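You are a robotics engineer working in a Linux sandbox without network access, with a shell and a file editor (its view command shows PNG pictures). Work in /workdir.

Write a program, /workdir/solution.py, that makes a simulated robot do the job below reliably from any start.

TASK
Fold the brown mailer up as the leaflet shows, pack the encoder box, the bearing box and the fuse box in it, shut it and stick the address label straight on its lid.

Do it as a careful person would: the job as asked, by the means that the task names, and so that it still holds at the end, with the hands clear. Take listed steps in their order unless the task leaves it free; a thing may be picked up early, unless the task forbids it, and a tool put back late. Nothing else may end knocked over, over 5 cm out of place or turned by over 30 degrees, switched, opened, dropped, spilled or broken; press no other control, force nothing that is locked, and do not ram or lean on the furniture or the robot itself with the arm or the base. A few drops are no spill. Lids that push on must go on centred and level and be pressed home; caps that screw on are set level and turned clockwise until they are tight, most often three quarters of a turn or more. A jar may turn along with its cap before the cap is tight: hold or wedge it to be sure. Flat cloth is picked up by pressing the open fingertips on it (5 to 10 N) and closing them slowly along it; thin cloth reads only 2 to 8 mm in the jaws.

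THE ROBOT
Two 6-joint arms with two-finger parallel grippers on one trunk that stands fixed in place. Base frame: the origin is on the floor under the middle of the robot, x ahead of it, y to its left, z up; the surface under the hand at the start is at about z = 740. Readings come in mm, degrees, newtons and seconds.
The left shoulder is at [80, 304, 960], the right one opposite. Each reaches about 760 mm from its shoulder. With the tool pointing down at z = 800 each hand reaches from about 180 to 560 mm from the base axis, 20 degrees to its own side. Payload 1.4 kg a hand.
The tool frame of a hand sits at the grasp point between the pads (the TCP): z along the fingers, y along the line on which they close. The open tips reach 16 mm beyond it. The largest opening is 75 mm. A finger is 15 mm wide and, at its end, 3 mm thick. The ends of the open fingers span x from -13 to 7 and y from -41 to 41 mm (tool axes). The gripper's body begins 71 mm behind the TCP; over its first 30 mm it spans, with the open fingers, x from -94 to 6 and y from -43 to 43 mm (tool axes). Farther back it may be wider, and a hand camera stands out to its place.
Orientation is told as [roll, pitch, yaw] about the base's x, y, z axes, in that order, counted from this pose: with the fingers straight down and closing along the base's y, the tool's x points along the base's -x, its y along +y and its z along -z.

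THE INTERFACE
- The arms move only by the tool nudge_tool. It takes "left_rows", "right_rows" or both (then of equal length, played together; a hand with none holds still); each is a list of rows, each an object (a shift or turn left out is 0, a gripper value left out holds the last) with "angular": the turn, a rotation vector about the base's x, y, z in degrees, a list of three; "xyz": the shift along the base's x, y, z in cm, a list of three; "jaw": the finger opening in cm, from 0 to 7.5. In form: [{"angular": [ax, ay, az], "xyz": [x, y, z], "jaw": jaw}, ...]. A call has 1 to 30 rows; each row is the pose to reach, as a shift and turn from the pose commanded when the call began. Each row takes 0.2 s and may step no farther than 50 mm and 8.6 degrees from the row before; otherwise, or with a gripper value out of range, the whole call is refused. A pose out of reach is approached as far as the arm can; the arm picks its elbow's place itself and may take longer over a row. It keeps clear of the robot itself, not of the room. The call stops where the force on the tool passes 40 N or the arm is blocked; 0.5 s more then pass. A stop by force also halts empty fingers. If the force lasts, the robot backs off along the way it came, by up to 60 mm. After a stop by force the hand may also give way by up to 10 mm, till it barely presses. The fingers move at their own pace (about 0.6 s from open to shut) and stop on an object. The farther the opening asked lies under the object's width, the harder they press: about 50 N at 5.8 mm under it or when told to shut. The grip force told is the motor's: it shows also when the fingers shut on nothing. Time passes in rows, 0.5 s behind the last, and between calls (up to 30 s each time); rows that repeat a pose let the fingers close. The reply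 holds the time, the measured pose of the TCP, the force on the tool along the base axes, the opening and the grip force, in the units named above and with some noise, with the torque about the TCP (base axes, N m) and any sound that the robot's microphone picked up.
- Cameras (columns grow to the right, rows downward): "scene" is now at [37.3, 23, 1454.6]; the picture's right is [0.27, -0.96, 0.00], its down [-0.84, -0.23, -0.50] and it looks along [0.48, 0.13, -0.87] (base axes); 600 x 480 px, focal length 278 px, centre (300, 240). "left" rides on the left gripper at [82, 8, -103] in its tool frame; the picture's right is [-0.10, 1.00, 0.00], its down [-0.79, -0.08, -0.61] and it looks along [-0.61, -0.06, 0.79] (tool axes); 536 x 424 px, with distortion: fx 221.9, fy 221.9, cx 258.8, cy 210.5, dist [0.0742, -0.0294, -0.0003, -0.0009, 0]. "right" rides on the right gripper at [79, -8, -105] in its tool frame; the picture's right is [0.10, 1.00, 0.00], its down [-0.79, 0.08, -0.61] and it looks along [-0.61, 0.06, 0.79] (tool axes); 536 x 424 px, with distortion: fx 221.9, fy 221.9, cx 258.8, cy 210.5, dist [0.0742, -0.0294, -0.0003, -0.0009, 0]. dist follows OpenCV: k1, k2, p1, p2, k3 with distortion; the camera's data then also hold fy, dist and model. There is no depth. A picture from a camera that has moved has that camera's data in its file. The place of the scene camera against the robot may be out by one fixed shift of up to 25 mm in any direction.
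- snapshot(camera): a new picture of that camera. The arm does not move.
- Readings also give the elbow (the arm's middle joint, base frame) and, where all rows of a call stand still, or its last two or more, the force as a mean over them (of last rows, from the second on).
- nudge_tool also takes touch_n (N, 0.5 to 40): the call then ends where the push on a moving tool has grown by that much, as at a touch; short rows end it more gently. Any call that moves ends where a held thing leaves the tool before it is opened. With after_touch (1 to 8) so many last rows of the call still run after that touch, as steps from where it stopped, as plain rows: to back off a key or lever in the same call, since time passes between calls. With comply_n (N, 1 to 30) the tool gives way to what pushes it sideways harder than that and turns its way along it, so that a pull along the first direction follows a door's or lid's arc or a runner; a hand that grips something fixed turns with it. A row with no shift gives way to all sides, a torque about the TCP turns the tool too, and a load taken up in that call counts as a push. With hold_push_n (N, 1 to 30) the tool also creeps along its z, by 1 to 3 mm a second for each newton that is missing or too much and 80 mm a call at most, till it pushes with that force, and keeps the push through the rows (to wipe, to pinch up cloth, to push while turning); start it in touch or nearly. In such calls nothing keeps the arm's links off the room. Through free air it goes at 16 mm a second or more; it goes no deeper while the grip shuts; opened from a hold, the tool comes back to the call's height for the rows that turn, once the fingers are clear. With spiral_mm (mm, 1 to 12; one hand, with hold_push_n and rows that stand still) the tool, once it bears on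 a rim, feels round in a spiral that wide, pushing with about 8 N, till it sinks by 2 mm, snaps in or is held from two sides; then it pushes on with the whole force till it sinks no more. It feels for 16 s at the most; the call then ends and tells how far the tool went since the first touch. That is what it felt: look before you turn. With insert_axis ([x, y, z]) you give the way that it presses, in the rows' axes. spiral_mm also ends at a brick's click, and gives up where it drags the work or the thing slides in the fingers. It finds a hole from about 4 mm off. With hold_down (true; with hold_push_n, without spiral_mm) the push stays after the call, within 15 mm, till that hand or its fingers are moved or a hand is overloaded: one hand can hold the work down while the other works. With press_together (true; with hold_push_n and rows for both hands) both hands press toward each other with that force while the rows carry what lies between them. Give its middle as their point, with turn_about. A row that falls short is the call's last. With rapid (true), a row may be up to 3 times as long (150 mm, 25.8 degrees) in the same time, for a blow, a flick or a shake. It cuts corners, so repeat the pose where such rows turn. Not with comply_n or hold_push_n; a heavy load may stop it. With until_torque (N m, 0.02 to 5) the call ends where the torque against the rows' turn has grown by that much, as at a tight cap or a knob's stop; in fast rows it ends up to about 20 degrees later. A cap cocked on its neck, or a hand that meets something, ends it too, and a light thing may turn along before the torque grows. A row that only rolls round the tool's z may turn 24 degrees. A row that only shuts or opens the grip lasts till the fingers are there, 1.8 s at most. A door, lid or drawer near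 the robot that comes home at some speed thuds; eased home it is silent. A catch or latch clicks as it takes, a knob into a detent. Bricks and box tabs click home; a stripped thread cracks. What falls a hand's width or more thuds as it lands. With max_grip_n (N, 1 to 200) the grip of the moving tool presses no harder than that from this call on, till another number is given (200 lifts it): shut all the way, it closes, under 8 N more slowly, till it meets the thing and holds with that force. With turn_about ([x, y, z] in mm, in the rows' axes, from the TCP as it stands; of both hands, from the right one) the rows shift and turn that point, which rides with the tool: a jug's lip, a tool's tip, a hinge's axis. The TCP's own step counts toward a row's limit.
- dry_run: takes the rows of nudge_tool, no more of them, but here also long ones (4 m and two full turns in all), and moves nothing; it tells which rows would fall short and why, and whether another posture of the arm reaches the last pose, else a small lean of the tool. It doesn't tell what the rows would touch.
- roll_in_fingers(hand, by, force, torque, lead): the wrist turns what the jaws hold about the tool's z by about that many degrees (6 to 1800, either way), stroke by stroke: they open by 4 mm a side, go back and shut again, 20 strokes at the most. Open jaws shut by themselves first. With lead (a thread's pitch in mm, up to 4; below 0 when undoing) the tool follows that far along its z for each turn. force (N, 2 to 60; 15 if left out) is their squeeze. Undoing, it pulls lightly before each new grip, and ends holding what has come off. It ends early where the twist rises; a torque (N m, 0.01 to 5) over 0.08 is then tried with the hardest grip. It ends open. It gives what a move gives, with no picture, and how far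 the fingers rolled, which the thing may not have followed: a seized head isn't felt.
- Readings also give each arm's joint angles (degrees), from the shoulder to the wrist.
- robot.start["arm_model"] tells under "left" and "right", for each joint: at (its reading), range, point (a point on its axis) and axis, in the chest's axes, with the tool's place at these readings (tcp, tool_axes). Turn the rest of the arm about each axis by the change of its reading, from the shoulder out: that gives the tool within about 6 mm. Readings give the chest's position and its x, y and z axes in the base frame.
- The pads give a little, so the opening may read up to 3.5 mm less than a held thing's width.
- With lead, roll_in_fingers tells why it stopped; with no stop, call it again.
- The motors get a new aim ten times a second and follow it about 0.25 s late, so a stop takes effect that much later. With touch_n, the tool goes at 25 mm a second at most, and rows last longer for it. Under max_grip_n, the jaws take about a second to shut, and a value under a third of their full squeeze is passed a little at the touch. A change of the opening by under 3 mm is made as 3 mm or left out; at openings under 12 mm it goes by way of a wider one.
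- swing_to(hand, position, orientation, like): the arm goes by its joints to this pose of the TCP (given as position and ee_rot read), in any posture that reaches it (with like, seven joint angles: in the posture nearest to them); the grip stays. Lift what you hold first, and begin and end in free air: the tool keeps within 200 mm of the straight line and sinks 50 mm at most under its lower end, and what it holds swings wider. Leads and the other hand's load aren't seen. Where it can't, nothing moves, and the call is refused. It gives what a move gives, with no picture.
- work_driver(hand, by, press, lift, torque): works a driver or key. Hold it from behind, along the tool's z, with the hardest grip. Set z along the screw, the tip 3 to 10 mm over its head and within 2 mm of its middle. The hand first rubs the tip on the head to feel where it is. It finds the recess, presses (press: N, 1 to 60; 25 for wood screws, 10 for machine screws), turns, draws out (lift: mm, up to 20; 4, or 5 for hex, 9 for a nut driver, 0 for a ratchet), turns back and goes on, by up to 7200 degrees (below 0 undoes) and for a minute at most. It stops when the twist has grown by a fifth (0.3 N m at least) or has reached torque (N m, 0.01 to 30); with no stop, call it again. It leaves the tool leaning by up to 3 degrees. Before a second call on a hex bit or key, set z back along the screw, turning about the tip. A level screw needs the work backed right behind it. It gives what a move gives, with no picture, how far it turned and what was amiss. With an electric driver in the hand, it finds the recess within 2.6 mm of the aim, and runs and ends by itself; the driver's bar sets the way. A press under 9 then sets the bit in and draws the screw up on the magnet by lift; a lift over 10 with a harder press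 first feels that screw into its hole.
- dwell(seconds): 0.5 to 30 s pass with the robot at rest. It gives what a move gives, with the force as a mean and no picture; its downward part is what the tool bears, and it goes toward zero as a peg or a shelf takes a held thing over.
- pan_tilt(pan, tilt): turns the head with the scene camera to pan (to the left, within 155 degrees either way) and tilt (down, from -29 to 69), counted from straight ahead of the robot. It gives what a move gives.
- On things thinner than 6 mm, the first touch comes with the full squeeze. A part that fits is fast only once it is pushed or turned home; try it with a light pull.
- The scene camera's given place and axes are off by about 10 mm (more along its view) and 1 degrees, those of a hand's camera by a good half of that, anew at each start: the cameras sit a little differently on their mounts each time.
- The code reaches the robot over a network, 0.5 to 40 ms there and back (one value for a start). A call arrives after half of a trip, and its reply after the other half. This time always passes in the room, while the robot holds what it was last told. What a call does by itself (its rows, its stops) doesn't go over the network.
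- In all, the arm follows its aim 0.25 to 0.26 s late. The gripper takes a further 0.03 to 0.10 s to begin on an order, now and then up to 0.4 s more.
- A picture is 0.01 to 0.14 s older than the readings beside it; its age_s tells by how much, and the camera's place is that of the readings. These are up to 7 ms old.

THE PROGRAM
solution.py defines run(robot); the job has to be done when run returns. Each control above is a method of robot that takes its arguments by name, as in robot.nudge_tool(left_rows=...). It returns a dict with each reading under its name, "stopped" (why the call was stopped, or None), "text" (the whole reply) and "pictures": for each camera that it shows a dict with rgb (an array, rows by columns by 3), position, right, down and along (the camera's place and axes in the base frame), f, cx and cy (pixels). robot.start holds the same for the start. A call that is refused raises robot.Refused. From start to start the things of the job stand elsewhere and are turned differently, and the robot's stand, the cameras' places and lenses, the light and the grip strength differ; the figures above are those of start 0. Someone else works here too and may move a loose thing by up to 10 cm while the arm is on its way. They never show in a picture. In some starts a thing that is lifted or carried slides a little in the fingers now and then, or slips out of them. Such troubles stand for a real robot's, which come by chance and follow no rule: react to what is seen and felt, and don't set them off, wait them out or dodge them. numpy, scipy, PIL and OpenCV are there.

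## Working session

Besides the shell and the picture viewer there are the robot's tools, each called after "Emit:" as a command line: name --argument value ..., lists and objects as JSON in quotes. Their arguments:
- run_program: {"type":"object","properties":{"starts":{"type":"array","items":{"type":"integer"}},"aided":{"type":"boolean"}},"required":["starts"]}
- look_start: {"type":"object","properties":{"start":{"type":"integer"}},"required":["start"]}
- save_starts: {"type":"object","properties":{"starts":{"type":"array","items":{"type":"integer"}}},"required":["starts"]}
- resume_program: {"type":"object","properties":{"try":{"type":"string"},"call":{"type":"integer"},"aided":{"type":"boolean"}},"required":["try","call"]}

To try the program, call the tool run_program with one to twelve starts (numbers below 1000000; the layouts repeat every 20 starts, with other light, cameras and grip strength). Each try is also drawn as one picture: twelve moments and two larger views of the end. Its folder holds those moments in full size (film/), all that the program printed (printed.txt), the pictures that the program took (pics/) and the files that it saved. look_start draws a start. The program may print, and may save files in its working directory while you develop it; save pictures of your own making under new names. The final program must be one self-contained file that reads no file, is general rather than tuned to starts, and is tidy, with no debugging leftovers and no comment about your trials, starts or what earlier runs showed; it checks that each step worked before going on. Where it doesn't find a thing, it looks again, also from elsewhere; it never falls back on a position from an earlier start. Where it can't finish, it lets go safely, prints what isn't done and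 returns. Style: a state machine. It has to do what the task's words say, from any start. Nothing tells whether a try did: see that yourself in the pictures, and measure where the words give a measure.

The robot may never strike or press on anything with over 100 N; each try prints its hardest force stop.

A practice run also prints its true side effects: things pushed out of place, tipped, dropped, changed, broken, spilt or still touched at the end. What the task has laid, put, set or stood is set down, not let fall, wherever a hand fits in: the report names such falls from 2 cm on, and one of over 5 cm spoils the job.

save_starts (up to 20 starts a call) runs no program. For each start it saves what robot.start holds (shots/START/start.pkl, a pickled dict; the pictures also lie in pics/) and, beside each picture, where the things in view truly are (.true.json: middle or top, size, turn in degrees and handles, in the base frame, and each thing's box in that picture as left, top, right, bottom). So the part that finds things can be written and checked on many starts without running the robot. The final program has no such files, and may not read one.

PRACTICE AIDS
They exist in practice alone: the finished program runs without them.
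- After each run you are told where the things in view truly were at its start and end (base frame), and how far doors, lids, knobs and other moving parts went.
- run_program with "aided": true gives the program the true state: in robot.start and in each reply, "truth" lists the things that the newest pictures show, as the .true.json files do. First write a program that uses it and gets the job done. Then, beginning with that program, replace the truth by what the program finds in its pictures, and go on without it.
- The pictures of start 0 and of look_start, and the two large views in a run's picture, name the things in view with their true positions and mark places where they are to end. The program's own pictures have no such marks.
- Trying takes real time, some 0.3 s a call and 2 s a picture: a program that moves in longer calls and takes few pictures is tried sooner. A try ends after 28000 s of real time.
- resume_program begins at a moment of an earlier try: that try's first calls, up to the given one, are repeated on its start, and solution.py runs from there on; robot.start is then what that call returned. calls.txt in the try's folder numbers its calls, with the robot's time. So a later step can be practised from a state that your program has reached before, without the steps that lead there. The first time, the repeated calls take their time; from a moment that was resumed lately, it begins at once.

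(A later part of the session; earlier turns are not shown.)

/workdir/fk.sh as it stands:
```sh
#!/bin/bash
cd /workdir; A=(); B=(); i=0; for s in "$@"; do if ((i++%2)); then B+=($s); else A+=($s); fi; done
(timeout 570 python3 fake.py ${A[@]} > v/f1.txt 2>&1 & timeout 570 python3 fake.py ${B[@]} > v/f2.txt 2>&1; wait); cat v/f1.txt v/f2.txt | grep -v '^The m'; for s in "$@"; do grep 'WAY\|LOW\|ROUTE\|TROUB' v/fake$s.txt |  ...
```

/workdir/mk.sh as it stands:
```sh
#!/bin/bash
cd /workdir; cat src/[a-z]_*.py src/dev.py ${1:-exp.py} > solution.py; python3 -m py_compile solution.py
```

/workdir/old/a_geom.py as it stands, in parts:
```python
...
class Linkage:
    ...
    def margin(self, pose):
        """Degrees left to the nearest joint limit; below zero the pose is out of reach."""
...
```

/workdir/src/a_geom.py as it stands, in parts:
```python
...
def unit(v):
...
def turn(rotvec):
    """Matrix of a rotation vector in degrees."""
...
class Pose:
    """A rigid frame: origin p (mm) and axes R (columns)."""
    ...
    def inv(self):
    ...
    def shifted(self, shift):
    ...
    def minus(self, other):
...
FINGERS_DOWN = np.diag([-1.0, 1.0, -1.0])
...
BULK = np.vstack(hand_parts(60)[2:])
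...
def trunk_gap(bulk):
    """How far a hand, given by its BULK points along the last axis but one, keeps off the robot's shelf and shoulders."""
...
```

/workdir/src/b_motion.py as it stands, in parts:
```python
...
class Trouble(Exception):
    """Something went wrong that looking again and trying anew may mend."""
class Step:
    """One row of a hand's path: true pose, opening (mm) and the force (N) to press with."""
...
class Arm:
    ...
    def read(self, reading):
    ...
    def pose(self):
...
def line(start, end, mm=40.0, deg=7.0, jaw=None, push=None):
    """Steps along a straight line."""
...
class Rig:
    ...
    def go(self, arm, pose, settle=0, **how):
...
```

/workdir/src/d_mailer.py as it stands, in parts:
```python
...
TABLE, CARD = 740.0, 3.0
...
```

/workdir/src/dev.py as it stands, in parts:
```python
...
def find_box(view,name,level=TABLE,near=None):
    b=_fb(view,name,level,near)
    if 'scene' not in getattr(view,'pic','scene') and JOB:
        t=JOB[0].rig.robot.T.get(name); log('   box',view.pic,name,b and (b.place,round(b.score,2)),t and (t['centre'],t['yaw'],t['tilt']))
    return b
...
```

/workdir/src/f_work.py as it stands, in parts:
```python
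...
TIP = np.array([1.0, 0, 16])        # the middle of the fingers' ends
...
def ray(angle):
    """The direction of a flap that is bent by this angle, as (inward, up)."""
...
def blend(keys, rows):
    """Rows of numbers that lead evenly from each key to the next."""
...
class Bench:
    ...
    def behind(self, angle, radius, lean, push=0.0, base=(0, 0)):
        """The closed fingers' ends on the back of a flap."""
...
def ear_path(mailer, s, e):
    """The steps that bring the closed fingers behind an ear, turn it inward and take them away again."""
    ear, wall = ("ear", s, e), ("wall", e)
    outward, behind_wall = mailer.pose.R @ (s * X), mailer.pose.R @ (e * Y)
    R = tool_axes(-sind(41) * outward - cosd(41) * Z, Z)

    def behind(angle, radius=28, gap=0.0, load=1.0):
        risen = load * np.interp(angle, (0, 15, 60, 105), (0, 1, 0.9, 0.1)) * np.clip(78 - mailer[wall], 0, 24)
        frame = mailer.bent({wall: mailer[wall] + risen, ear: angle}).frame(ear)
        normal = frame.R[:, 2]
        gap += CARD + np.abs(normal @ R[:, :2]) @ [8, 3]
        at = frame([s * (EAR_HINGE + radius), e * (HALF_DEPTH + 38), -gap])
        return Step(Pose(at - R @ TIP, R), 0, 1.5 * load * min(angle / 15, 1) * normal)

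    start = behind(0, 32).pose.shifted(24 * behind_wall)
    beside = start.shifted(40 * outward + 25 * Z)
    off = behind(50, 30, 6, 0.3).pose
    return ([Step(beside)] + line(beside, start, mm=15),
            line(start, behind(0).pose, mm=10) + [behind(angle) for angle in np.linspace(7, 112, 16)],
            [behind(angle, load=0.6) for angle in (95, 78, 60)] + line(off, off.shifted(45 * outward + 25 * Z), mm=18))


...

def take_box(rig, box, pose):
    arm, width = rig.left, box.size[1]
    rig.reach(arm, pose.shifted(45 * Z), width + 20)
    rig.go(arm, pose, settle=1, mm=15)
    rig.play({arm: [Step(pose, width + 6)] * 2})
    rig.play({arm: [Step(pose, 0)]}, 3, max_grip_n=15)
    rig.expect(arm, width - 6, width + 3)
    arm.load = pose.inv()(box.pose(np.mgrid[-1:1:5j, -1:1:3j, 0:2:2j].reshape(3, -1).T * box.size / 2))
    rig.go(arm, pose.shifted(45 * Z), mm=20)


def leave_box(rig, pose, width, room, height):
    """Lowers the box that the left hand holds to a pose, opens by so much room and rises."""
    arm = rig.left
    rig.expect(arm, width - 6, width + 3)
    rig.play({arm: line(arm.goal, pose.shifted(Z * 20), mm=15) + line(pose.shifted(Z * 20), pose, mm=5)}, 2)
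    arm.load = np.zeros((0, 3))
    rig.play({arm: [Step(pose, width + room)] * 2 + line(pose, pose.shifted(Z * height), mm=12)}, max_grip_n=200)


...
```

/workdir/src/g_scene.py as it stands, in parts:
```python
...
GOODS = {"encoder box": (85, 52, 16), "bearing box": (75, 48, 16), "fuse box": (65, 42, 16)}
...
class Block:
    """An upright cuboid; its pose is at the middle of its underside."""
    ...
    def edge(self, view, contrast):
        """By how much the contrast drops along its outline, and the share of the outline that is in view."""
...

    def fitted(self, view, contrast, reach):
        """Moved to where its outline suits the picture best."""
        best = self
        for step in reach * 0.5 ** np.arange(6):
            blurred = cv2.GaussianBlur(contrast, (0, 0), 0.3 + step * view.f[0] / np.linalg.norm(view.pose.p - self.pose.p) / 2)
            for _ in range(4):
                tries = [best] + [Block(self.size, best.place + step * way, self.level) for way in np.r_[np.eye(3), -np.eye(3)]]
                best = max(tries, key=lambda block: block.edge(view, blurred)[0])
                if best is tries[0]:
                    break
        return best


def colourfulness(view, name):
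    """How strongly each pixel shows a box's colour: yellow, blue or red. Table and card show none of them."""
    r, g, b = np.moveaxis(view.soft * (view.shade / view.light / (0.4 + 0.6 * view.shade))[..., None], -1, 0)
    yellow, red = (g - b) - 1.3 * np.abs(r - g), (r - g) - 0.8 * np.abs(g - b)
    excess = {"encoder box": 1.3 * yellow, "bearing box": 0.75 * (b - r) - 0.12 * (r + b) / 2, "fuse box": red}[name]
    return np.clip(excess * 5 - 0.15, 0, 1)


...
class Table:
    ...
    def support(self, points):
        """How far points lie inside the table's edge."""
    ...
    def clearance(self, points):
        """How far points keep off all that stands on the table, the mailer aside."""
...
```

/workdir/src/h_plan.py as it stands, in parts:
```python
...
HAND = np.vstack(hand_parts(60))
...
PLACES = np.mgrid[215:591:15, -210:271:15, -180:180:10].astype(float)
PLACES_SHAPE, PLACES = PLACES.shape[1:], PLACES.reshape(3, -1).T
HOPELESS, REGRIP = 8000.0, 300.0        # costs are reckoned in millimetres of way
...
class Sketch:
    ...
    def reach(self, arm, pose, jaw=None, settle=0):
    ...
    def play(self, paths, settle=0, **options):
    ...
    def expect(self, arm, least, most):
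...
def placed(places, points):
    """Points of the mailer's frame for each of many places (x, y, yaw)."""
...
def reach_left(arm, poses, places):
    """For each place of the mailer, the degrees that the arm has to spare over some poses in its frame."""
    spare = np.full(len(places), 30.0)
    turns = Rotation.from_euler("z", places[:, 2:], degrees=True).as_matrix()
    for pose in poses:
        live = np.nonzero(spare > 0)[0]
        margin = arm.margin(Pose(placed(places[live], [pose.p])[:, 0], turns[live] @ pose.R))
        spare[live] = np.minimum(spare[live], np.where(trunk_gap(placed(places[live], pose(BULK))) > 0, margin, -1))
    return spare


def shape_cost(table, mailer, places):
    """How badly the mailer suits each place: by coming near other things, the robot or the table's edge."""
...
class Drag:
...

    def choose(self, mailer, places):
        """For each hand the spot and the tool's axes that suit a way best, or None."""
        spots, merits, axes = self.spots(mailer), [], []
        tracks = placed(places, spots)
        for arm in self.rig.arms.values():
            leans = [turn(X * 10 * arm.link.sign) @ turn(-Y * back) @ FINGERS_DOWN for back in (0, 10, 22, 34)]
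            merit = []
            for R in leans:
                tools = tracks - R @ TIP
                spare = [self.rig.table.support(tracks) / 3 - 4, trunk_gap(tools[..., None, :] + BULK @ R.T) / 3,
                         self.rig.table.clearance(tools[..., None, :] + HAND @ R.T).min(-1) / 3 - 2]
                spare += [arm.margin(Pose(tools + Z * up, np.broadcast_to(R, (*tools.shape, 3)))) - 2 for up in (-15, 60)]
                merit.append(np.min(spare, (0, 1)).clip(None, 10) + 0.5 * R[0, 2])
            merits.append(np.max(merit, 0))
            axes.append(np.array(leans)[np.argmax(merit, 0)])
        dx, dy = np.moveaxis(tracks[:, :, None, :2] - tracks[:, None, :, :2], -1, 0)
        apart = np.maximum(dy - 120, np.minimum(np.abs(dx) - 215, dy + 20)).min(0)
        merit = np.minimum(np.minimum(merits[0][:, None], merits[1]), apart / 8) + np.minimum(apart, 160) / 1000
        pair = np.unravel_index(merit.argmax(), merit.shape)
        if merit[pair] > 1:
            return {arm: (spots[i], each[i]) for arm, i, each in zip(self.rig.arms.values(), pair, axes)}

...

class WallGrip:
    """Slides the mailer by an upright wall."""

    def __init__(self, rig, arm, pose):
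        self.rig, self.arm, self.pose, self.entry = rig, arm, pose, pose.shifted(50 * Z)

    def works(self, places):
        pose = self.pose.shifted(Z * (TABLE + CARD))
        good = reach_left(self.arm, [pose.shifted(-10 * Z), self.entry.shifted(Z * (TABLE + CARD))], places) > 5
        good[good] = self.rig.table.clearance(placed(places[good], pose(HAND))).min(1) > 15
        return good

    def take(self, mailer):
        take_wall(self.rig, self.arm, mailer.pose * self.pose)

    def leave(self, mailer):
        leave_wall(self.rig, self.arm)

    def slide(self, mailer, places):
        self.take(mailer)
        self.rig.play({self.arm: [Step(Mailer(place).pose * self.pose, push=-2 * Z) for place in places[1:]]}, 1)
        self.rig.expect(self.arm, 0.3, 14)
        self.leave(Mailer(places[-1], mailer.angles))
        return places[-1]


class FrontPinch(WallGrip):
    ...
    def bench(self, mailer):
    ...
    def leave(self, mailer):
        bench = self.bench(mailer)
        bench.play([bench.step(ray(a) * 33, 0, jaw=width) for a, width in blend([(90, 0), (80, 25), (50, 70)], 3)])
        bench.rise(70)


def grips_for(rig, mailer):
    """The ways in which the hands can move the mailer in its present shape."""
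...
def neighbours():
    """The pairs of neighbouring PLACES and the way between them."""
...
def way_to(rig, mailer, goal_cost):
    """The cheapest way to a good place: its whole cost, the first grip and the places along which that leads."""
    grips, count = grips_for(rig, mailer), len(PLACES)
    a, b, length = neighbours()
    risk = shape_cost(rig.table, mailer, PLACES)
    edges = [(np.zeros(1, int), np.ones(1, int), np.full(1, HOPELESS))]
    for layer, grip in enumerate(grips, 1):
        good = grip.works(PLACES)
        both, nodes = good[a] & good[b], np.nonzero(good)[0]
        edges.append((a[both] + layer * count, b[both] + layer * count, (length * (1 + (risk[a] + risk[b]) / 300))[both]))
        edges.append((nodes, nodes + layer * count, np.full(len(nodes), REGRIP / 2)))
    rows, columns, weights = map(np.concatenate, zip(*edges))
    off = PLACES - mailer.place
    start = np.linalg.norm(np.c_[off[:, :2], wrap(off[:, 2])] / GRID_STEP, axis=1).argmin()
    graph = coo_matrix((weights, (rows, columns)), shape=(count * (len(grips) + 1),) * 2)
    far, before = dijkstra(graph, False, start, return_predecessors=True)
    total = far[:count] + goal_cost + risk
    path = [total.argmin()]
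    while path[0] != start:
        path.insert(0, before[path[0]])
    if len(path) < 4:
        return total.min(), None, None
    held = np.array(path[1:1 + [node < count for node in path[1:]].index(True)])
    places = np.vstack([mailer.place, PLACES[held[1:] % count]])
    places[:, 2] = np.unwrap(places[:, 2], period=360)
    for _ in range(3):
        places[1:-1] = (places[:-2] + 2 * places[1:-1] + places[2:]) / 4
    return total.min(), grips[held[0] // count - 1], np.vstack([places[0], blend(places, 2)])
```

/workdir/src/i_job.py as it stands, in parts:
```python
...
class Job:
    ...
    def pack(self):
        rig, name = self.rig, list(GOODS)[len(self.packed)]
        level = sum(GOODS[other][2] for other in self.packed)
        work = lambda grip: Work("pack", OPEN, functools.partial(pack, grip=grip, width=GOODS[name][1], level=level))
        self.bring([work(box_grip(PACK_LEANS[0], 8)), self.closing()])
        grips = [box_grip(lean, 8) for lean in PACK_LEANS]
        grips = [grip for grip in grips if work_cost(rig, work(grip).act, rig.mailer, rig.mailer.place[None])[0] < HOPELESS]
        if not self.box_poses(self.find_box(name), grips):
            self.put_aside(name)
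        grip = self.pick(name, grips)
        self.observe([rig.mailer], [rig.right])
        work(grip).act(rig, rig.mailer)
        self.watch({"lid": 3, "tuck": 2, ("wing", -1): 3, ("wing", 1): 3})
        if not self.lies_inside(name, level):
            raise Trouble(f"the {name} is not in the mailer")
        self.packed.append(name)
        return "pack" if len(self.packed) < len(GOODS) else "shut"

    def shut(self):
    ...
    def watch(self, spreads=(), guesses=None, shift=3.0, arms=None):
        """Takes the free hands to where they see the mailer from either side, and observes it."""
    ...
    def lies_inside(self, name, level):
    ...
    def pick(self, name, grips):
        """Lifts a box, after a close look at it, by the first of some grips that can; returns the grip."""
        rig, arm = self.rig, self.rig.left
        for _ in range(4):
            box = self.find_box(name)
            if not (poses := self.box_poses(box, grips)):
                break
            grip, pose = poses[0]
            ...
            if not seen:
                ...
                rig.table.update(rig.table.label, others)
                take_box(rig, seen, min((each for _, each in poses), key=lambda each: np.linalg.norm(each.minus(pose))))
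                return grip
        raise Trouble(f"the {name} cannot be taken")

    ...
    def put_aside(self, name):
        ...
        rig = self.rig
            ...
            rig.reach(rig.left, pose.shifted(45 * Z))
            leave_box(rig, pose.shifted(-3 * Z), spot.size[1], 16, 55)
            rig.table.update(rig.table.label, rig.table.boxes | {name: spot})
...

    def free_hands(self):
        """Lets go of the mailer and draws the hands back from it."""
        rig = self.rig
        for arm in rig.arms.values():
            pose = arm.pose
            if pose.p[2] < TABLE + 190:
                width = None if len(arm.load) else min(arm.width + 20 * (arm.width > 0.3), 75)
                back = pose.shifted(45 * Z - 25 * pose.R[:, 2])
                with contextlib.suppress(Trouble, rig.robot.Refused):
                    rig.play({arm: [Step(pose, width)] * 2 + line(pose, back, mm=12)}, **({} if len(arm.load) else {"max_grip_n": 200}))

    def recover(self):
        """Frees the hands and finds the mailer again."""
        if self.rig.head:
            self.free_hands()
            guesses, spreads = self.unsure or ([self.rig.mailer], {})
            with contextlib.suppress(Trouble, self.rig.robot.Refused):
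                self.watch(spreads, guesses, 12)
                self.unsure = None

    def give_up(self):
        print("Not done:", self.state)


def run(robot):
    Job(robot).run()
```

```bash
cd /workdir && cp -r src old/src_151 && cat > ed.py <<'EOF'
def sub(f,a,b,n=1):
    p=f'/workdir/src/{f}' if '/' not in f else f; s=open(p).read()
    assert s.count(a)>=1, ('missing',f,a[:70]); assert n==0 or s.count(a)==n, ('count',s.count(a),a[:70]); open(p,'w').write(s.replace(a,b))
def between(f,a,b,new):
    p=f'/workdir/src/{f}'; s=open(p).read(); i=s.index(a); j=s.index(b,i+1) if b else len(s); open(p,'w').write(s[:i]+new+s[j:])
EOF
python3 - <<'EOF'
from ed import *
between('g_scene.py','    def fitted(self, view, contrast, reach):','def colourfulness','''    def fitted(self, view, contrast, reach):
        """Moved to where its outline suits the picture best; from close by, its size tells its distance too."""
        best, sight = self, self.pose.p - view.pose.p
        ways = np.vstack([np.eye(4)[:3], np.insert(unit(sight), 2, 0) * 2])[:3 + (np.linalg.norm(sight) < 280)]
        for step in reach * 0.5 ** np.arange(6):
            blurred = cv2.GaussianBlur(contrast, (0, 0), 0.3 + step * view.f[0] / np.linalg.norm(sight) / 2)
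            for _ in range(4):
                tries = [best] + [Block(self.size, best.place + step * way[:3], best.level + step * way[3]) for way in np.r_[ways, -ways]]
                best = max(tries, key=lambda block: block.edge(view, blurred)[0] - (abs(block.level - self.level) > 18))
                if best is tries[0]:
                    break
        return best


''')
between('f_work.py','def take_box','def leave_box','''def take_box(rig, box, pose):
    arm, width = rig.left, box.size[1]
    rig.go(arm, pose.shifted(24 * Z), settle=1, mm=10, jaw=75)
    rig.go(arm, pose, settle=1, mm=4)
    rig.play({arm: [Step(pose, width + 6)] * 2})
    rig.play({arm: [Step(pose, 0)]}, 3, max_grip_n=15)
    rig.expect(arm, width - 6, width + 3)
    arm.load = pose.inv()(box.pose(np.mgrid[-1:1:5j, -1:1:3j, 0:2:2j].reshape(3, -1).T * box.size / 2))
    rig.go(arm, pose.shifted(40 * Z), mm=15)


''')
sub('f_work.py','''        risen = load * np.interp(angle, (0, 15, 60, 105), (0, 1, 0.9, 0.1)) * np.clip(78 - mailer[wall], 0, 24)
''','''        risen = load * np.interp(angle, (0, 18, 60, 105), (0, 1, 0.8, 0.1)) * (36 if s < 0 else np.clip(78 - mailer[wall], 0, 30))
''')
sub('f_work.py','''[behind(angle) for angle in np.linspace(7, 112, 16)]''','''[behind(angle) for angle in (5, 9, 14, 18, 21, *np.linspace(25, 112, 13))]''')
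sub('f_work.py','def behind(angle, radius=28,','def behind(angle, radius=29,')
between('h_plan.py','    def choose(self, mailer, places):','class WallGrip','''    def tools(self, arm, tips):
        """The tool's poses over some points: as upright as the reach allows, for a leaning finger digs in when pushed."""
        out = (tips - arm.link.root) * [1, 1, 0]
        back = np.interp(np.linalg.norm(out, axis=-1, keepdims=True), (430, 520, 620), (0, 13, 36))
        R = Rotation.from_rotvec((np.cross(unit(out), Z) * back).reshape(-1, 3), degrees=True).as_matrix()
        R = R.reshape(*tips.shape, 3) @ turn(X * 10 * arm.link.sign) @ FINGERS_DOWN
        return Pose(tips - R @ TIP, R)

    def choose(self, mailer, places):
        """For each hand the spot that suits a way best, or None."""
        spots, table, merits = self.spots(mailer), self.rig.table, []
        tracks = placed(places, spots)
        for arm in self.rig.arms.values():
            tools = self.tools(arm, tracks)
            cloud = lambda points: tools.p[..., None, :] + np.einsum("...ij,kj->...ki", tools.R, points)
            spare = [table.support(tracks) / 3 - 4, trunk_gap(cloud(BULK)) / 3, table.clearance(cloud(HAND)).min(-1) / 3 - 2]
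            spare += [arm.margin(Pose(tools.p + Z * up, tools.R)) - 2 for up in (-15, 60)]
            merits.append(np.min(spare, (0, 1)).clip(None, 10))
        dx, dy = np.moveaxis(tracks[:, :, None, :2] - tracks[:, None, :, :2], -1, 0)
        apart = np.maximum(dy - 120, np.minimum(np.abs(dx) - 215, dy + 20)).min(0)
        merit = np.minimum(np.minimum(merits[0][:, None], merits[1]), apart / 8) + np.minimum(apart, 160) / 1000
        pair = np.unravel_index(merit.argmax(), merit.shape)
        if merit[pair] > 1:
            return dict(zip(self.rig.arms.values(), spots[list(pair)]))

    def slide(self, mailer, places):
        """Goes as much of the way as one setting of the fingers allows; returns the place reached, or None."""
        places = places[:1 + np.nonzero(np.abs(places[:, 2] - places[0, 2]) <= 62)[0].max()]
        while not (spots := self.choose(mailer, places)):
            if len(places) <= 2:
                return None
            places = places[:max(2, len(places) * 3 // 4)]
        rig, down = self.rig, -Z * self.FORCE
        tracks = {arm: [self.tools(arm, tip) for tip in placed(places, [spot])[:, 0]] for arm, spot in spots.items()}
        for arm, track in tracks.items():
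            rig.reach(arm, track[0].shifted(35 * Z), 0)
        rig.play({arm: line(arm.goal, track[0].shifted(12 * Z)) + line(track[0].shifted(12 * Z), track[0], mm=6)
                  + [Step(track[0], push=down)] for arm, track in tracks.items()}, 1)
        felt = {arm: Z * (arm.pose.p[2] - track[0].p[2] - 1) for arm, track in tracks.items()}
        rig.play({arm: [Step(b.shifted(felt[arm]), push=down + (b.p - a.p) / (np.linalg.norm(b.p - a.p) + 1) * self.FORCE * 0.55)
                        for a, b in zip(track, track[1:])] for arm, track in tracks.items()}, 1)
        rig.play({arm: [Step(arm.pose, push=down)] * 2 + [Step(arm.pose)] + line(arm.pose, arm.pose.shifted(Z * 60))
                  for arm in tracks})
        return places[-1]


''')
sub('h_plan.py','''        bench.play([bench.step(ray(a) * 33, 0, jaw=width) for a, width in blend([(90, 0), (80, 25), (50, 70)], 3)])
''','''        rows = blend([(90, 0, 0), (90, 0, 15), (80, 25, 15), (50, 70, 15)], 3)      # the wall's spring sets the mailer back
        bench.play([bench.step(ray(a) * 33 - (short, 0), 0, jaw=width) for a, width, short in rows])
''')
sub('h_plan.py','''        spare[live] = np.minimum(spare[live], np.where(trunk_gap(placed(places[live], pose(BULK))) > 0, margin, -1))
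''','''        spare[live] = np.min([spare[live], margin, 2 + trunk_gap(placed(places[live], pose(BULK))) / 2.5], 0)
''')
between('h_plan.py','    far, before = dijkstra(graph',None,'''    far, before, _ = dijkstra(graph, False, start + count * np.arange(1, len(grips) + 1), True, min_only=True)
    total = far[:count] + goal_cost + risk + REGRIP / 2
    if np.isinf(total.min()):
        return np.inf, None, None
    path = [total.argmin()]
    while before[path[0]] >= 0:
        path.insert(0, before[path[0]])
    held = np.array(path[:[node < count for node in path].index(True)])
    places = np.vstack([mailer.place, PLACES[held[len(held) > 1:] % count]])
    places[:, 2] = np.unwrap(places[:, 2], period=360)
    for _ in range(3):
        places[1:-1] = (places[:-2] + 2 * places[1:-1] + places[2:]) / 4
    return total.min(), grips[held[0] // count - 1], np.vstack([places[0], blend(places, 2)])
''')
sub('h_plan.py','''    grips, count = grips_for(rig, mailer), len(PLACES)
    a, b, length = neighbours()
    risk = shape_cost(rig.table, mailer, PLACES)
    edges = [(np.zeros(1, int), np.ones(1, int), np.full(1, HOPELESS))]
''','''    grips, count, edges = grips_for(rig, mailer), len(PLACES), []
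    if not grips:
        return np.inf, None, None
    a, b, length = neighbours()
    risk = shape_cost(rig.table, mailer, PLACES)
''')
EOF
grep -n 'def unit' -A3 src/a_geom.py; sed -n '/^class Pose/,/^def /p' src/a_geom.py
```

```text
21:def unit(v):
22-    v = np.asarray(v, float)
23-    return v / np.linalg.norm(v, axis=-1, keepdims=True)
24-
class Pose:
    """A rigid frame: origin p (mm) and axes R (columns)."""

    def __init__(self, p=(0, 0, 0), R=np.eye(3)):
        self.p = np.array(p, float)
        self.R = np.array(R, float)

    def __mul__(self, other):
        return Pose(self.p + self.R @ other.p, self.R @ other.R)

    def __call__(self, points):
        return np.asarray(points, float) @ self.R.T + self.p

    def inv(self):
        return Pose(-self.R.T @ self.p, self.R.T)

    def shifted(self, shift):
        return Pose(self.p + shift, self.R)

    def nudged(self, six):
        return Pose(self.p + six[:3], turn(six[3:6]) @ self.R)

    def minus(self, other):
        return np.r_[self.p - other.p, rotvec(self.R @ other.R.T)]

    def toward(self, other, share):
        return self.nudged(other.minus(self) * share)

    @property
    def yaw(self):
        return np.degrees(np.arctan2(self.R[1, 0], self.R[0, 0]))


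def flat_pose(x, y, z, yaw):
```

```bash
cd /workdir && python3 - <<'EOF'
from ed import *
sub('i_job.py','''                take_box(rig, seen, min((each for _, each in poses), key=lambda each: np.linalg.norm(each.minus(pose))))
''','''                self.taken_at = min((each for _, each in poses), key=lambda each: np.linalg.norm(each.minus(pose)))
                take_box(rig, seen, self.taken_at)
''')
sub('i_job.py','''        level = sum(GOODS[other][2] for other in self.packed)
        work = lambda grip''','''        level = sum(GOODS[other][2] for other in self.packed)
        if name in rig.table.boxes or not self.lies_inside(name, level):
            self.put_in(name, level)
        self.packed.append(name)
        return "pack" if len(self.packed) < len(GOODS) else "shut"

    def put_in(self, name, level):
        rig = self.rig
        work = lambda grip''')
sub('i_job.py','''            raise Trouble(f"the {name} is not in the mailer")
        self.packed.append(name)
        return "pack" if len(self.packed) < len(GOODS) else "shut"
''','''            raise Trouble(f"the {name} is not in the mailer")
''')
between('i_job.py','    def free_hands(self):','    def give_up','''    def free_hands(self):
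        """Lets go of the mailer and draws the hands back from it; a box in the hand goes back to where it lay."""
        rig, left = self.rig, self.rig.left
        if left.width < 30:
            left.load = np.zeros((0, 3))
        for arm in rig.arms.values():
            pose = arm.pose
            if pose.p[2] < TABLE + 190:
                width = None if len(arm.load) else min(arm.width + 20 * (arm.width > 0.3), 75)
                back = pose.shifted(45 * Z - 25 * pose.R[:, 2])
                with contextlib.suppress(Trouble, rig.robot.Refused):
                    rig.play({arm: [Step(pose, width)] * 2 + line(pose, back, mm=12)}, **({} if len(arm.load) else {"max_grip_n": 200}))
        if len(left.load):
            rig.reach(left, self.taken_at.shifted(40 * Z))
            leave_box(rig, self.taken_at, left.width, 20, 55)

    def recover(self):
        """Frees the hands and finds the mailer again."""
        if self.rig.head:
            guesses, spreads = self.unsure or ([self.rig.mailer], {})
            with contextlib.suppress(Trouble, self.rig.robot.Refused):
                self.free_hands()
                self.watch(spreads, guesses, 12)
                self.unsure = None

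''')
sub('i_job.py','leave_box(rig, pose.shifted(-3 * Z), spot.size[1], 16, 55)','leave_box(rig, pose.shifted(-3 * Z), spot.size[1], 22, 55)')
sub('f_work.py','[Step(pose, width + room)] * 2','[Step(pose, min(width + room, 75))] * 2')
sub('dev.py',"b and (b.place,round(b.score,2))","b and (b.place,round(b.level),round(float(b.score),2))")
EOF
echo "Job.MOST_TRIES=3" > exp.py; ./mk.sh; ./fk.sh 1 3 5 7
```

```text
1 done 13 t=899 cpu=31 calls=423 ways 10 LOW 0 ROUTE 0
5 done 13 t=861 cpu=28 calls=406 ways 8 LOW 0 ROUTE 0
3 done 13 t=878 cpu=29 calls=413 ways 9 LOW 0 ROUTE 0
7 done 13 t=862 cpu=30 calls=404 ways 9 LOW 0 ROUTE 0
```

Emit:
run_program --starts '[1,2,3,5,6]' --aided true

```text
start 1: the program ran to its end; ended at 109 s after 57 calls; force stops 0; side effects: none; picture: runs/152_start1/film.png
truly, at the start (base frame, mm): brown mailer middle [427.0, -65.0, 741.0], turned 126.0 degrees; encoder box middle [253.0, 381.0, 748.0], turned 120.0 degrees; brown mailer inside top [423.0, -68.0, 743.0], turned 126.0 degrees; bearing box middle [396.0, 306.0, 748.0], turned 122.0 degrees; fuse box middle [193.0, 179.0, 748.0], turned 61.0 degrees; address label middle [410.0, -426.0, 815.0], turned -85.0 degrees; brown mailer right inner wall middle [307.0, 100.0, 741.0], turned to -0.0 degrees (shut 90.0, open 0.0); brown mailer right wall top middle [330.0, 68.0, 741.0], turned to -0.0 degrees (shut 90.0, open 0.0); brown mailer right outer wall middle [353.0, 36.0, 741.0], turned to -0.0 degrees (shut 90.0, open 0.0); brown mailer right front ear middle [431.0, 68.0, 741.0], turned to -0.0 degrees (shut 90.0, open 0.0); brown mailer right back ear middle [299.0, -28.0, 741.0], turned to 0.0 degrees (shut 90.0, open 0.0); label feeder middle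 [456.0, -422.0, 777.0], turned -85.0 degrees; brown mailer right lid wing middle [234.0, -77.0, 741.0], turned to 0.0 degrees (shut 90.0, open 0.0); brown mailer front wall middle [494.0, -17.0, 741.0], turned to -0.0 degrees (shut 90.0, open 0.0); brown mailer back wall middle [359.0, -114.0, 741.0], turned to -0.0 degrees (shut 90.0, open 0.0); brown mailer left lid wing middle [355.0, -245.0, 741.0], turned to 0.0 degrees (shut 90.0, open 0.0)
truly, at the end (base frame, mm): brown mailer middle [427.0, -65.0, 741.0], turned 126.0 degrees; encoder box middle [253.0, 381.0, 748.0], turned 120.0 degrees; brown mailer inside top [423.0, -68.0, 743.0], turned 126.0 degrees; bearing box middle [396.0, 306.0, 748.0], turned 122.0 degrees; fuse box middle [193.0, 179.0, 748.0], turned 61.0 degrees; address label middle [410.0, -426.0, 815.0], turned -85.0 degrees; brown mailer right wall top middle [330.0, 68.0, 741.0], turned to -0.0 degrees (shut 90.0, open 0.0); brown mailer right outer wall middle [353.0, 36.0, 741.0], turned to -0.0 degrees (shut 90.0, open 0.0); brown mailer right back ear middle [299.0, -28.0, 741.0], turned to 0.0 degrees (shut 90.0, open 0.0); brown mailer left lid wing middle [355.0, -245.0, 741.0], turned to 0.0 degrees (shut 90.0, open 0.0); brown mailer right inner wall middle [307.0, 100.0, 741.0], turned to -0.0 degrees (shut 90.0, open 0.0); brown mailer lid middle [293.0, -162.0, 741.0], turned to -0.0 degrees (shut 90.0, open 0.0); brown mailer tuck flap middle [231.0, -207.0, 741.0], turned to -0.0 degrees (shut 90.0, open 0.0); brown mailer left back ear middle [422.0, -198.0, 741.0], turned to 0.0 degrees (shut 90.0, open 0.0); brown mailer right lid wing middle [234.0, -77.0, 741.0], turned to 0.0 degrees (shut 90.0, open 0.0); brown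 mailer back wall middle [359.0, -114.0, 741.0], turned to -0.0 degrees (shut 90.0, open 0.0)
truly, parts that move: brown mailer right inner wall turns from 90 (shut) to 0 (open) degrees: -0 at the start, -0 to -0 on the way, -0 at the end; brown mailer right wall top turns from 90 (shut) to 0 (open) degrees: -0 at the start, -0 to -0 on the way, -0 at the end; brown mailer right outer wall turns from 90 (shut) to 0 (open) degrees: -0 at the start, -0 to -0 on the way, -0 at the end; brown mailer right front ear turns from 90 (shut) to 0 (open) degrees: -0 at the start, -0 to -0 on the way, -0 at the end; brown mailer right back ear turns from 90 (shut) to 0 (open) degrees: 0 at the start, 0 to 0 on the way, 0 at the end; brown mailer right lid wing turns from 90 (shut) to 0 (open) degrees: 0 at the start, 0 to 0 on the way, 0 at the end; brown mailer front wall turns from 90 (shut) to 0 (open) degrees: -0 at the start, -0 to -0 on the way, -0 at the end; brown mailer back wall turns from 90 (shut) to 0 (open) degrees: -0 at the start, -0 to -0 on the way, -0 at the end
clear: a move was cut short (out of reach)
clear: a move was cut short (out of reach)
clear: a move was cut short (out of reach)
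Not done: clear
END clear 0 0 t=108 M[427. -65. 126.]

start 2: the program ran to its end; ended at 741 s after 423 calls; force stops 0; side effects: none; picture: runs/152_start2/film.png
truly, at the start (base frame, mm): brown mailer middle [479.0, -148.0, 741.0], turned -97.0 degrees; encoder box middle [666.0, 289.0, 748.0], turned -157.0 degrees; brown mailer inside top [483.0, -149.0, 743.0], turned -97.0 degrees; bearing box middle [454.0, 398.0, 748.0], turned 180.0 degrees; fuse box middle [482.0, 261.0, 748.0], turned -129.0 degrees; address label middle [633.0, -437.0, 815.0], turned -56.0 degrees; brown mailer front wall middle [397.0, -138.0, 741.0], turned to -0.0 degrees (shut 90.0, open 0.0); brown mailer right front ear middle [386.0, -243.0, 741.0], turned to -0.0 degrees (shut 90.0, open 0.0); brown mailer right outer wall middle [464.0, -272.0, 741.0], turned to -0.0 degrees (shut 90.0, open 0.0); brown mailer left front ear middle [411.0, -34.0, 741.0], turned to -0.0 degrees (shut 90.0, open 0.0); brown mailer right wall top middle [459.0, -312.0, 741.0], turned to -0.0 degrees (shut 90.0, open 0.0); brown mailer left inner wall middle [504.0, 54.0, 741.0], turned to -0.0 degrees (shut 90.0, open 0.0); brown mailer left outer wall middle [494.0, -24.0, 741.0], turned to -0.0 degrees (shut 90.0, open 0.0); brown mailer right inner wall middle [455.0, -351.0, 741.0], turned to -0.0 degrees (shut 90.0, open 0.0); brown mailer back wall middle [562.0, -158.0, 741.0], turned to -0.0 degrees (shut 90.0, open 0.0); brown mailer right back ear middle [547.0, -263.0, 741.0], turned to 0.0 degrees (shut 90.0, open 0.0)
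truly, at the end (base frame, mm): brown mailer middle [411.0, 77.0, 741.0], turned -91.0 degrees; encoder box middle [398.0, 497.0, 748.0], turned -150.0 degrees; brown mailer inside top [415.0, 77.0, 743.0], turned -91.0 degrees; bearing box middle [501.0, 510.0, 748.0], turned -154.0 degrees; fuse box middle [548.0, 438.0, 748.0], turned -164.0 degrees; address label middle [633.0, -437.0, 815.0], turned -56.0 degrees; brown mailer left inner wall middle [412.0, 180.0, 813.0], turned to 17.8 degrees (shut 90.0, open 0.0); brown mailer left wall top middle [413.0, 214.0, 795.0], turned to 91.5 degrees (shut 90.0, open 0.0); brown mailer left front ear middle [350.0, 175.0, 777.0], turned to 53.3 degrees (shut 90.0, open 0.0); brown mailer left outer wall middle [413.0, 191.0, 767.0], turned to 44.8 degrees (shut 90.0, open 0.0); brown mailer right front ear middle [337.0, -27.0, 765.0], turned to 0.1 degrees (shut 90.0, open 0.0); brown mailer left back ear middle [473.0, 173.0, 777.0], turned to 53.3 degrees (shut 90.0, open 0.0); brown mailer right lid wing middle [540.0, -28.0, 822.0], turned to 0.2 degrees (shut 90.0, open 0.0); brown mailer left lid wing middle [543.0, 179.0, 822.0], turned to 0.2 degrees (shut 90.0, open 0.0); brown mailer right back ear middle [481.0, -29.0, 766.0], turned to -0.0 degrees (shut 90.0, open 0.0); brown mailer right outer wall middle [409.0, -48.0, 742.0], turned to 0.2 degrees (shut 90.0, open 0.0)
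truly, parts that move: brown mailer front wall turns from 90 (shut) to 0 (open) degrees: -0 at the start, -0 to 110.6 on the way, 41.3 at the end; brown mailer right front ear turns from 90 (shut) to 0 (open) degrees: -0 at the start, -0.1 to 0.1 on the way, 0.1 at the end; brown mailer right outer wall turns from 90 (shut) to 0 (open) degrees: -0 at the start, -0 to 0.4 on the way, 0.2 at the end; brown mailer left front ear turns from 90 (shut) to 0 (open) degrees: -0 at the start, -0 to 111.8 on the way, 53.3 at the end; brown mailer right wall top turns from 90 (shut) to 0 (open) degrees: -0 at the start, -0.2 to -0 on the way, -0.1 at the end; brown mailer left inner wall turns from 90 (shut) to 0 (open) degrees: -0 at the start, -0 to 34.7 on the way, 17.8 at the end; brown mailer left outer wall turns from 90 (shut) to 0 (open) degrees: -0 at the start, -0.5 to 105.5 on the way, 44.8 at the end; brown mailer right inner wall turns from 90 (shut) to 0 (open) degrees: -0 at the start, -0 to 0.2 on the way, 0.1 at the end
fold: failed to turn the left ears in
fold: failed to turn the left ears in
fold: failed to roll the left side in
fold: failed to roll the left side in
fold: failed to roll the left side in
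Not done: fold
END fold 5 0 t=741 M[411.  77. -91.] F=41 B=44 T=17 Lo=45 Lt=92 Li=18 Lfe=53 Lbe=53

start 3: the program ran to its end; ended at 802 s after 459 calls; force stops 0; side effects: none; picture: runs/152_start3/film.png
truly, at the start (base frame, mm): brown mailer middle [342.0, -99.0, 741.0], turned -97.0 degrees; encoder box middle [274.0, 132.0, 748.0], turned -60.0 degrees; brown mailer inside top [346.0, -99.0, 743.0], turned -97.0 degrees; bearing box middle [374.0, 250.0, 748.0], turned -123.0 degrees; fuse box middle [269.0, 295.0, 748.0], turned -156.0 degrees; address label middle [376.0, -446.0, 815.0], turned -115.0 degrees; brown mailer left inner wall middle [367.0, 104.0, 741.0], turned to -0.0 degrees (shut 90.0, open 0.0); brown mailer left wall top middle [362.0, 65.0, 741.0], turned to -0.0 degrees (shut 90.0, open 0.0); brown mailer left outer wall middle [358.0, 26.0, 741.0], turned to -0.0 degrees (shut 90.0, open 0.0); brown mailer left front ear middle [274.0, 16.0, 741.0], turned to -0.0 degrees (shut 90.0, open 0.0); brown mailer front wall middle [260.0, -88.0, 741.0], turned to -0.0 degrees (shut 90.0, open 0.0); brown mailer left back ear middle [436.0, -4.0, 741.0], turned to 0.0 degrees (shut 90.0, open 0.0); brown mailer right front ear middle [249.0, -193.0, 741.0], turned to -0.0 degrees (shut 90.0, open 0.0); brown mailer right outer wall middle [327.0, -223.0, 741.0], turned to -0.0 degrees (shut 90.0, open 0.0); brown mailer right wall top middle [322.0, -262.0, 741.0], turned to -0.0 degrees (shut 90.0, open 0.0); brown mailer back wall middle [425.0, -109.0, 741.0], turned to -0.0 degrees (shut 90.0, open 0.0)
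truly, at the end (base frame, mm): brown mailer middle [433.0, 27.0, 773.0], turned 97.0 degrees; encoder box middle [546.0, 407.0, 748.0], turned 12.0 degrees; brown mailer inside top [429.0, 26.0, 772.0], turned 97.0 degrees; bearing box middle [482.0, 478.0, 748.0], turned -157.0 degrees; fuse box middle [324.0, 481.0, 748.0], turned -145.0 degrees; address label middle [376.0, -446.0, 815.0], turned -115.0 degrees; brown mailer right inner wall middle [370.0, 128.0, 827.0], turned to 36.6 degrees (shut 90.0, open 0.0); brown mailer right wall top middle [380.0, 162.0, 812.0], turned to 69.8 degrees (shut 90.0, open 0.0); brown mailer right front ear middle [443.0, 127.0, 841.0], turned to 49.2 degrees (shut 90.0, open 0.0); brown mailer left inner wall middle [404.0, -77.0, 818.0], turned to 61.1 degrees (shut 90.0, open 0.0); brown mailer left wall top middle [411.0, -113.0, 815.0], turned to 69.1 degrees (shut 90.0, open 0.0); brown mailer right outer wall middle [402.0, 139.0, 791.0], turned to 42.9 degrees (shut 90.0, open 0.0); brown mailer left front ear middle [464.0, -66.0, 841.0], turned to 58.8 degrees (shut 90.0, open 0.0); brown mailer left outer wall middle [429.0, -88.0, 793.0], turned to 47.3 degrees (shut 90.0, open 0.0); brown mailer right back ear middle [353.0, 116.0, 757.0], turned to 49.7 degrees (shut 90.0, open 0.0); brown mailer left back ear middle [376.0, -76.0, 759.0], turned to 58.6 degrees (shut 90.0, open 0.0)
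truly, parts that move: brown mailer left inner wall turns from 90 (shut) to 0 (open) degrees: -0 at the start, -0 to 108.9 on the way, 61.1 at the end; brown mailer left wall top turns from 90 (shut) to 0 (open) degrees: -0 at the start, -0 to 107.9 on the way, 69.1 at the end; brown mailer left outer wall turns from 90 (shut) to 0 (open) degrees: -0 at the start, -0.1 to 103.7 on the way, 47.3 at the end; brown mailer left front ear turns from 90 (shut) to 0 (open) degrees: -0 at the start, -0 to 108.6 on the way, 58.8 at the end; brown mailer front wall turns from 90 (shut) to 0 (open) degrees: -0 at the start, -0 to 112.1 on the way, 42 at the end; brown mailer left back ear turns from 90 (shut) to 0 (open) degrees: 0 at the start, 0 to 110.1 on the way, 58.6 at the end; brown mailer right front ear turns from 90 (shut) to 0 (open) degrees: -0 at the start, -0.1 to 109.5 on the way, 49.2 at the end; brown mailer right outer wall turns from 90 (shut) to 0 (open) degrees: -0 at the start, -0.1 to 103.3 on the way, 42.9 at the end
fold: failed to turn the left ears in
fold: failed to turn the left ears in
fold: failed to roll the right side in
fold: failed to roll the right side in
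fold: the mailer does not look as it should
Not done: fold
END fold 7 0 t=802 M[433.  27.  97.] t43 F=42 B=43 T=15 Lo=47 Lt=69 Li=61 Lfe=59 Lbe=59 Ro=43 Rt=70 Ri=37 Rfe=49 Rbe=50

start 5: the program ran to its end; ended at 1177 s after 665 calls; force stops 0; side effects: none; picture: runs/152_start5/film.png
truly, at the start (base frame, mm): brown mailer middle [372.0, -97.0, 741.0], turned -54.0 degrees; encoder box middle [285.0, 295.0, 748.0], turned -30.0 degrees; brown mailer inside top [375.0, -94.0, 743.0], turned -54.0 degrees; bearing box middle [401.0, 200.0, 748.0], turned -115.0 degrees; fuse box middle [505.0, 299.0, 748.0], turned 177.0 degrees; address label middle [378.0, -456.0, 815.0], turned -86.0 degrees; brown mailer right front ear middle [367.0, -230.0, 741.0], turned to -0.0 degrees (shut 90.0, open 0.0); brown mailer front wall middle [305.0, -145.0, 741.0], turned to -0.0 degrees (shut 90.0, open 0.0); brown mailer right outer wall middle [445.0, -198.0, 741.0], turned to -0.0 degrees (shut 90.0, open 0.0); brown mailer right wall top middle [468.0, -231.0, 741.0], turned to -0.0 degrees (shut 90.0, open 0.0); brown mailer left lid wing middle [444.0, 82.0, 741.0], turned to 0.0 degrees (shut 90.0, open 0.0); brown mailer right back ear middle [499.0, -135.0, 741.0], turned to 0.0 degrees (shut 90.0, open 0.0); brown mailer left back ear middle [377.0, 36.0, 741.0], turned to 0.0 degrees (shut 90.0, open 0.0); brown mailer left inner wall middle [254.0, 69.0, 741.0], turned to -0.0 degrees (shut 90.0, open 0.0); brown mailer back wall middle [440.0, -48.0, 741.0], turned to -0.0 degrees (shut 90.0, open 0.0); brown mailer right inner wall middle [490.0, -262.0, 741.0], turned to -0.0 degrees (shut 90.0, open 0.0)
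truly, at the end (base frame, mm): address label middle [378.0, -456.0, 815.0], turned -86.0 degrees; label feeder middle [424.0, -453.0, 777.0], turned -86.0 degrees; mobile phone middle [720.0, -520.0, 744.0], turned 7.0 degrees; brown mailer left wall top middle [327.0, 109.0, 814.0], turned to 90.8 degrees (shut 90.0, open 0.0)
truly, parts that move: brown mailer right front ear turns from 90 (shut) to 0 (open) degrees: -0 at the start, -0 to 111.4 on the way, 89.4 at the end; brown mailer front wall turns from 90 (shut) to 0 (open) degrees: -0 at the start, -0 to 111.3 on the way, 89.3 at the end; brown mailer right outer wall turns from 90 (shut) to 0 (open) degrees: -0 at the start, -0.1 to 104.7 on the way, 89.6 at the end; brown mailer right wall top turns from 90 (shut) to 0 (open) degrees: -0 at the start, -0.7 to 111.5 on the way, 88.4 at the end; brown mailer left lid wing turns from 90 (shut) to 0 (open) degrees: 0 at the start, 0 to 172 on the way, 89.2 at the end; brown mailer right back ear turns from 90 (shut) to 0 (open) degrees: 0 at the start, -0.5 to 111.6 on the way, 89.4 at the end; brown mailer left back ear turns from 90 (shut) to 0 (open) degrees: 0 at the start, 0 to 109.3 on the way, 89.4 at the end; brown mailer left inner wall turns from 90 (shut) to 0 (open) degrees: -0 at the start, -0 to 94.9 on the way, 88.7 at the end
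fold: failed to turn the left ears in
elf.refine(reach)
    ~~~~~~~~~~~^^^^^^^
  File "solution.py", line 855, in refine
    self.contours = [c.match(view, reach) for c, view in zip(expected, views)]
                     ~~~~~~~^^^^^^^^^^^^^
  File "solution.py", line 774, in match
    brown, tint, shade, free = (sample(image, strips, 0) for image in (view.brown, view.tint, view.shade, view.open))
    ^^^^^^^^^^^^^^^^^^^^^^^^
  File "solution.py", line 774, in <genexpr>
    brown, tint, shade, free = (sample(image, strips, 0) for image in (view.brown, view.tint, view.shade, view.open))
                                ~~~~~~^^^^^^^^^^^^^^^^^^
  File "solution.py", line 601, in sample
    values = cv2.remap(image, grid[..., 0], grid[..., 1], cv2.INTER_LINEAR, borderValue=(outside,) * 4)
cv2.error: OpenCV(4.12.0) /io/opencv/modules/imgproc/src/imgwarp.cpp:1703: error: (-215:Assertion failed) !_map1.empty() in function 'remap'


END label 13 3 t=1176 M[382.  44. -50.] F=89 B=91 Lid=90 T=90 Lo=90 Lt=91 Li=89 Lfe=89 Lbe=89 Lw=89 Ro=90 Rt=88 Ri=91 Rfe=89 Rbe=89 Rw=92

start 6: the program ran to its end; ended at 335 s after 191 calls; force stops 1, the hardest at 40 N; side effects: none; picture: runs/152_start6/film.png
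truly, at the start (base frame, mm): brown mailer middle [438.0, -82.0, 741.0], turned 167.0 degrees; encoder box middle [616.0, 113.0, 748.0], turned -177.0 degrees; brown mailer inside top [437.0, -86.0, 743.0], turned 167.0 degrees; bearing box middle [374.0, 143.0, 748.0], turned -168.0 degrees; fuse box middle [271.0, 299.0, 748.0], turned 92.0 degrees; address label middle [411.0, -498.0, 815.0], turned -108.0 degrees; brown mailer right front ear middle [354.0, 21.0, 741.0], turned to -0.0 degrees (shut 90.0, open 0.0); brown mailer right back ear middle [317.0, -138.0, 741.0], turned to 0.0 degrees (shut 90.0, open 0.0); brown mailer right lid wing middle [301.0, -218.0, 741.0], turned to 0.0 degrees (shut 90.0, open 0.0); brown mailer right outer wall middle [316.0, -54.0, 741.0], turned to -0.0 degrees (shut 90.0, open 0.0); brown mailer right wall top middle [278.0, -45.0, 741.0], turned to -0.0 degrees (shut 90.0, open 0.0); brown mailer right inner wall middle [240.0, -36.0, 741.0], turned to -0.0 degrees (shut 90.0, open 0.0); brown mailer front wall middle [457.0, -2.0, 741.0], turned to -0.0 degrees (shut 90.0, open 0.0); brown mailer back wall middle [419.0, -163.0, 741.0], turned to -0.0 degrees (shut 90.0, open 0.0); brown mailer lid middle [401.0, -243.0, 741.0], turned to -0.0 degrees (shut 90.0, open 0.0); brown mailer tuck flap middle [384.0, -318.0, 741.0], turned to -0.0 degrees (shut 90.0, open 0.0)
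truly, at the end (base frame, mm): brown mailer middle [401.0, 26.0, 742.0], turned 5.0 degrees; encoder box middle [525.0, 473.0, 748.0], turned -159.0 degrees; brown mailer inside top [401.0, 30.0, 743.0], turned 5.0 degrees; bearing box middle [572.0, 393.0, 748.0], turned -169.0 degrees; fuse box middle [405.0, 486.0, 748.0], turned 30.0 degrees; address label middle [411.0, -498.0, 815.0], turned -108.0 degrees; brown mailer left front ear middle [302.0, -63.0, 742.0], turned to 0.0 degrees (shut 90.0, open 0.0); brown mailer left lid wing middle [285.0, 181.0, 742.0], turned to 0.2 degrees (shut 90.0, open 0.0); brown mailer tuck flap middle [382.0, 266.0, 752.0], turned to 18.5 degrees (shut 90.0, open 0.0); brown mailer lid middle [388.0, 190.0, 742.0], turned to -0.1 degrees (shut 90.0, open 0.0); brown mailer left outer wall middle [276.0, 17.0, 742.0], turned to 0.0 degrees (shut 90.0, open 0.0); brown mailer front wall middle [408.0, -56.0, 742.0], turned to 0.0 degrees (shut 90.0, open 0.0); brown mailer left wall top middle [237.0, 13.0, 742.0], turned to -0.1 degrees (shut 90.0, open 0.0); brown mailer left back ear middle [290.0, 99.0, 742.0], turned to 0.3 degrees (shut 90.0, open 0.0); brown mailer back wall middle [394.0, 109.0, 742.0], turned to 0.0 degrees (shut 90.0, open 0.0); brown mailer left inner wall middle [198.0, 10.0, 742.0], turned to 0.0 degrees (shut 90.0, open 0.0)
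truly, parts that move: brown mailer right front ear turns from 90 (shut) to 0 (open) degrees: -0 at the start, -0.1 to 0.3 on the way, 0.3 at the end; brown mailer right back ear turns from 90 (shut) to 0 (open) degrees: 0 at the start, 0 to 0.2 on the way, 0.2 at the end; brown mailer right lid wing turns from 90 (shut) to 0 (open) degrees: 0 at the start, 0 to 0.2 on the way, 0.1 at the end; brown mailer right outer wall turns from 90 (shut) to 0 (open) degrees: -0 at the start, -0 to -0 on the way, -0 at the end; brown mailer right wall top turns from 90 (shut) to 0 (open) degrees: -0 at the start, -0 to 0.2 on the way, 0 at the end; brown mailer right inner wall turns from 90 (shut) to 0 (open) degrees: -0 at the start, -0 to -0 on the way, -0 at the end; brown mailer front wall turns from 90 (shut) to 0 (open) degrees: -0 at the start, -0 to -0 on the way, 0 at the end; brown mailer back wall turns from 90 (shut) to 0 (open) degrees: -0 at the start, -0 to -0 on the way, 0 at the end
centre: a move was cut short (stopped in row 13 (right hand): the force on the tool passed its limit at 40 N (the readings are from after the stop); the commanded pose is now the measured one)
fold: the mailer does not look as it should
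fold: the mailer does not look as it should
fold: the mailer does not look as it should
Not done: fold
END fold 1 0 t=335 M[401.  26.   5.] T=18
```

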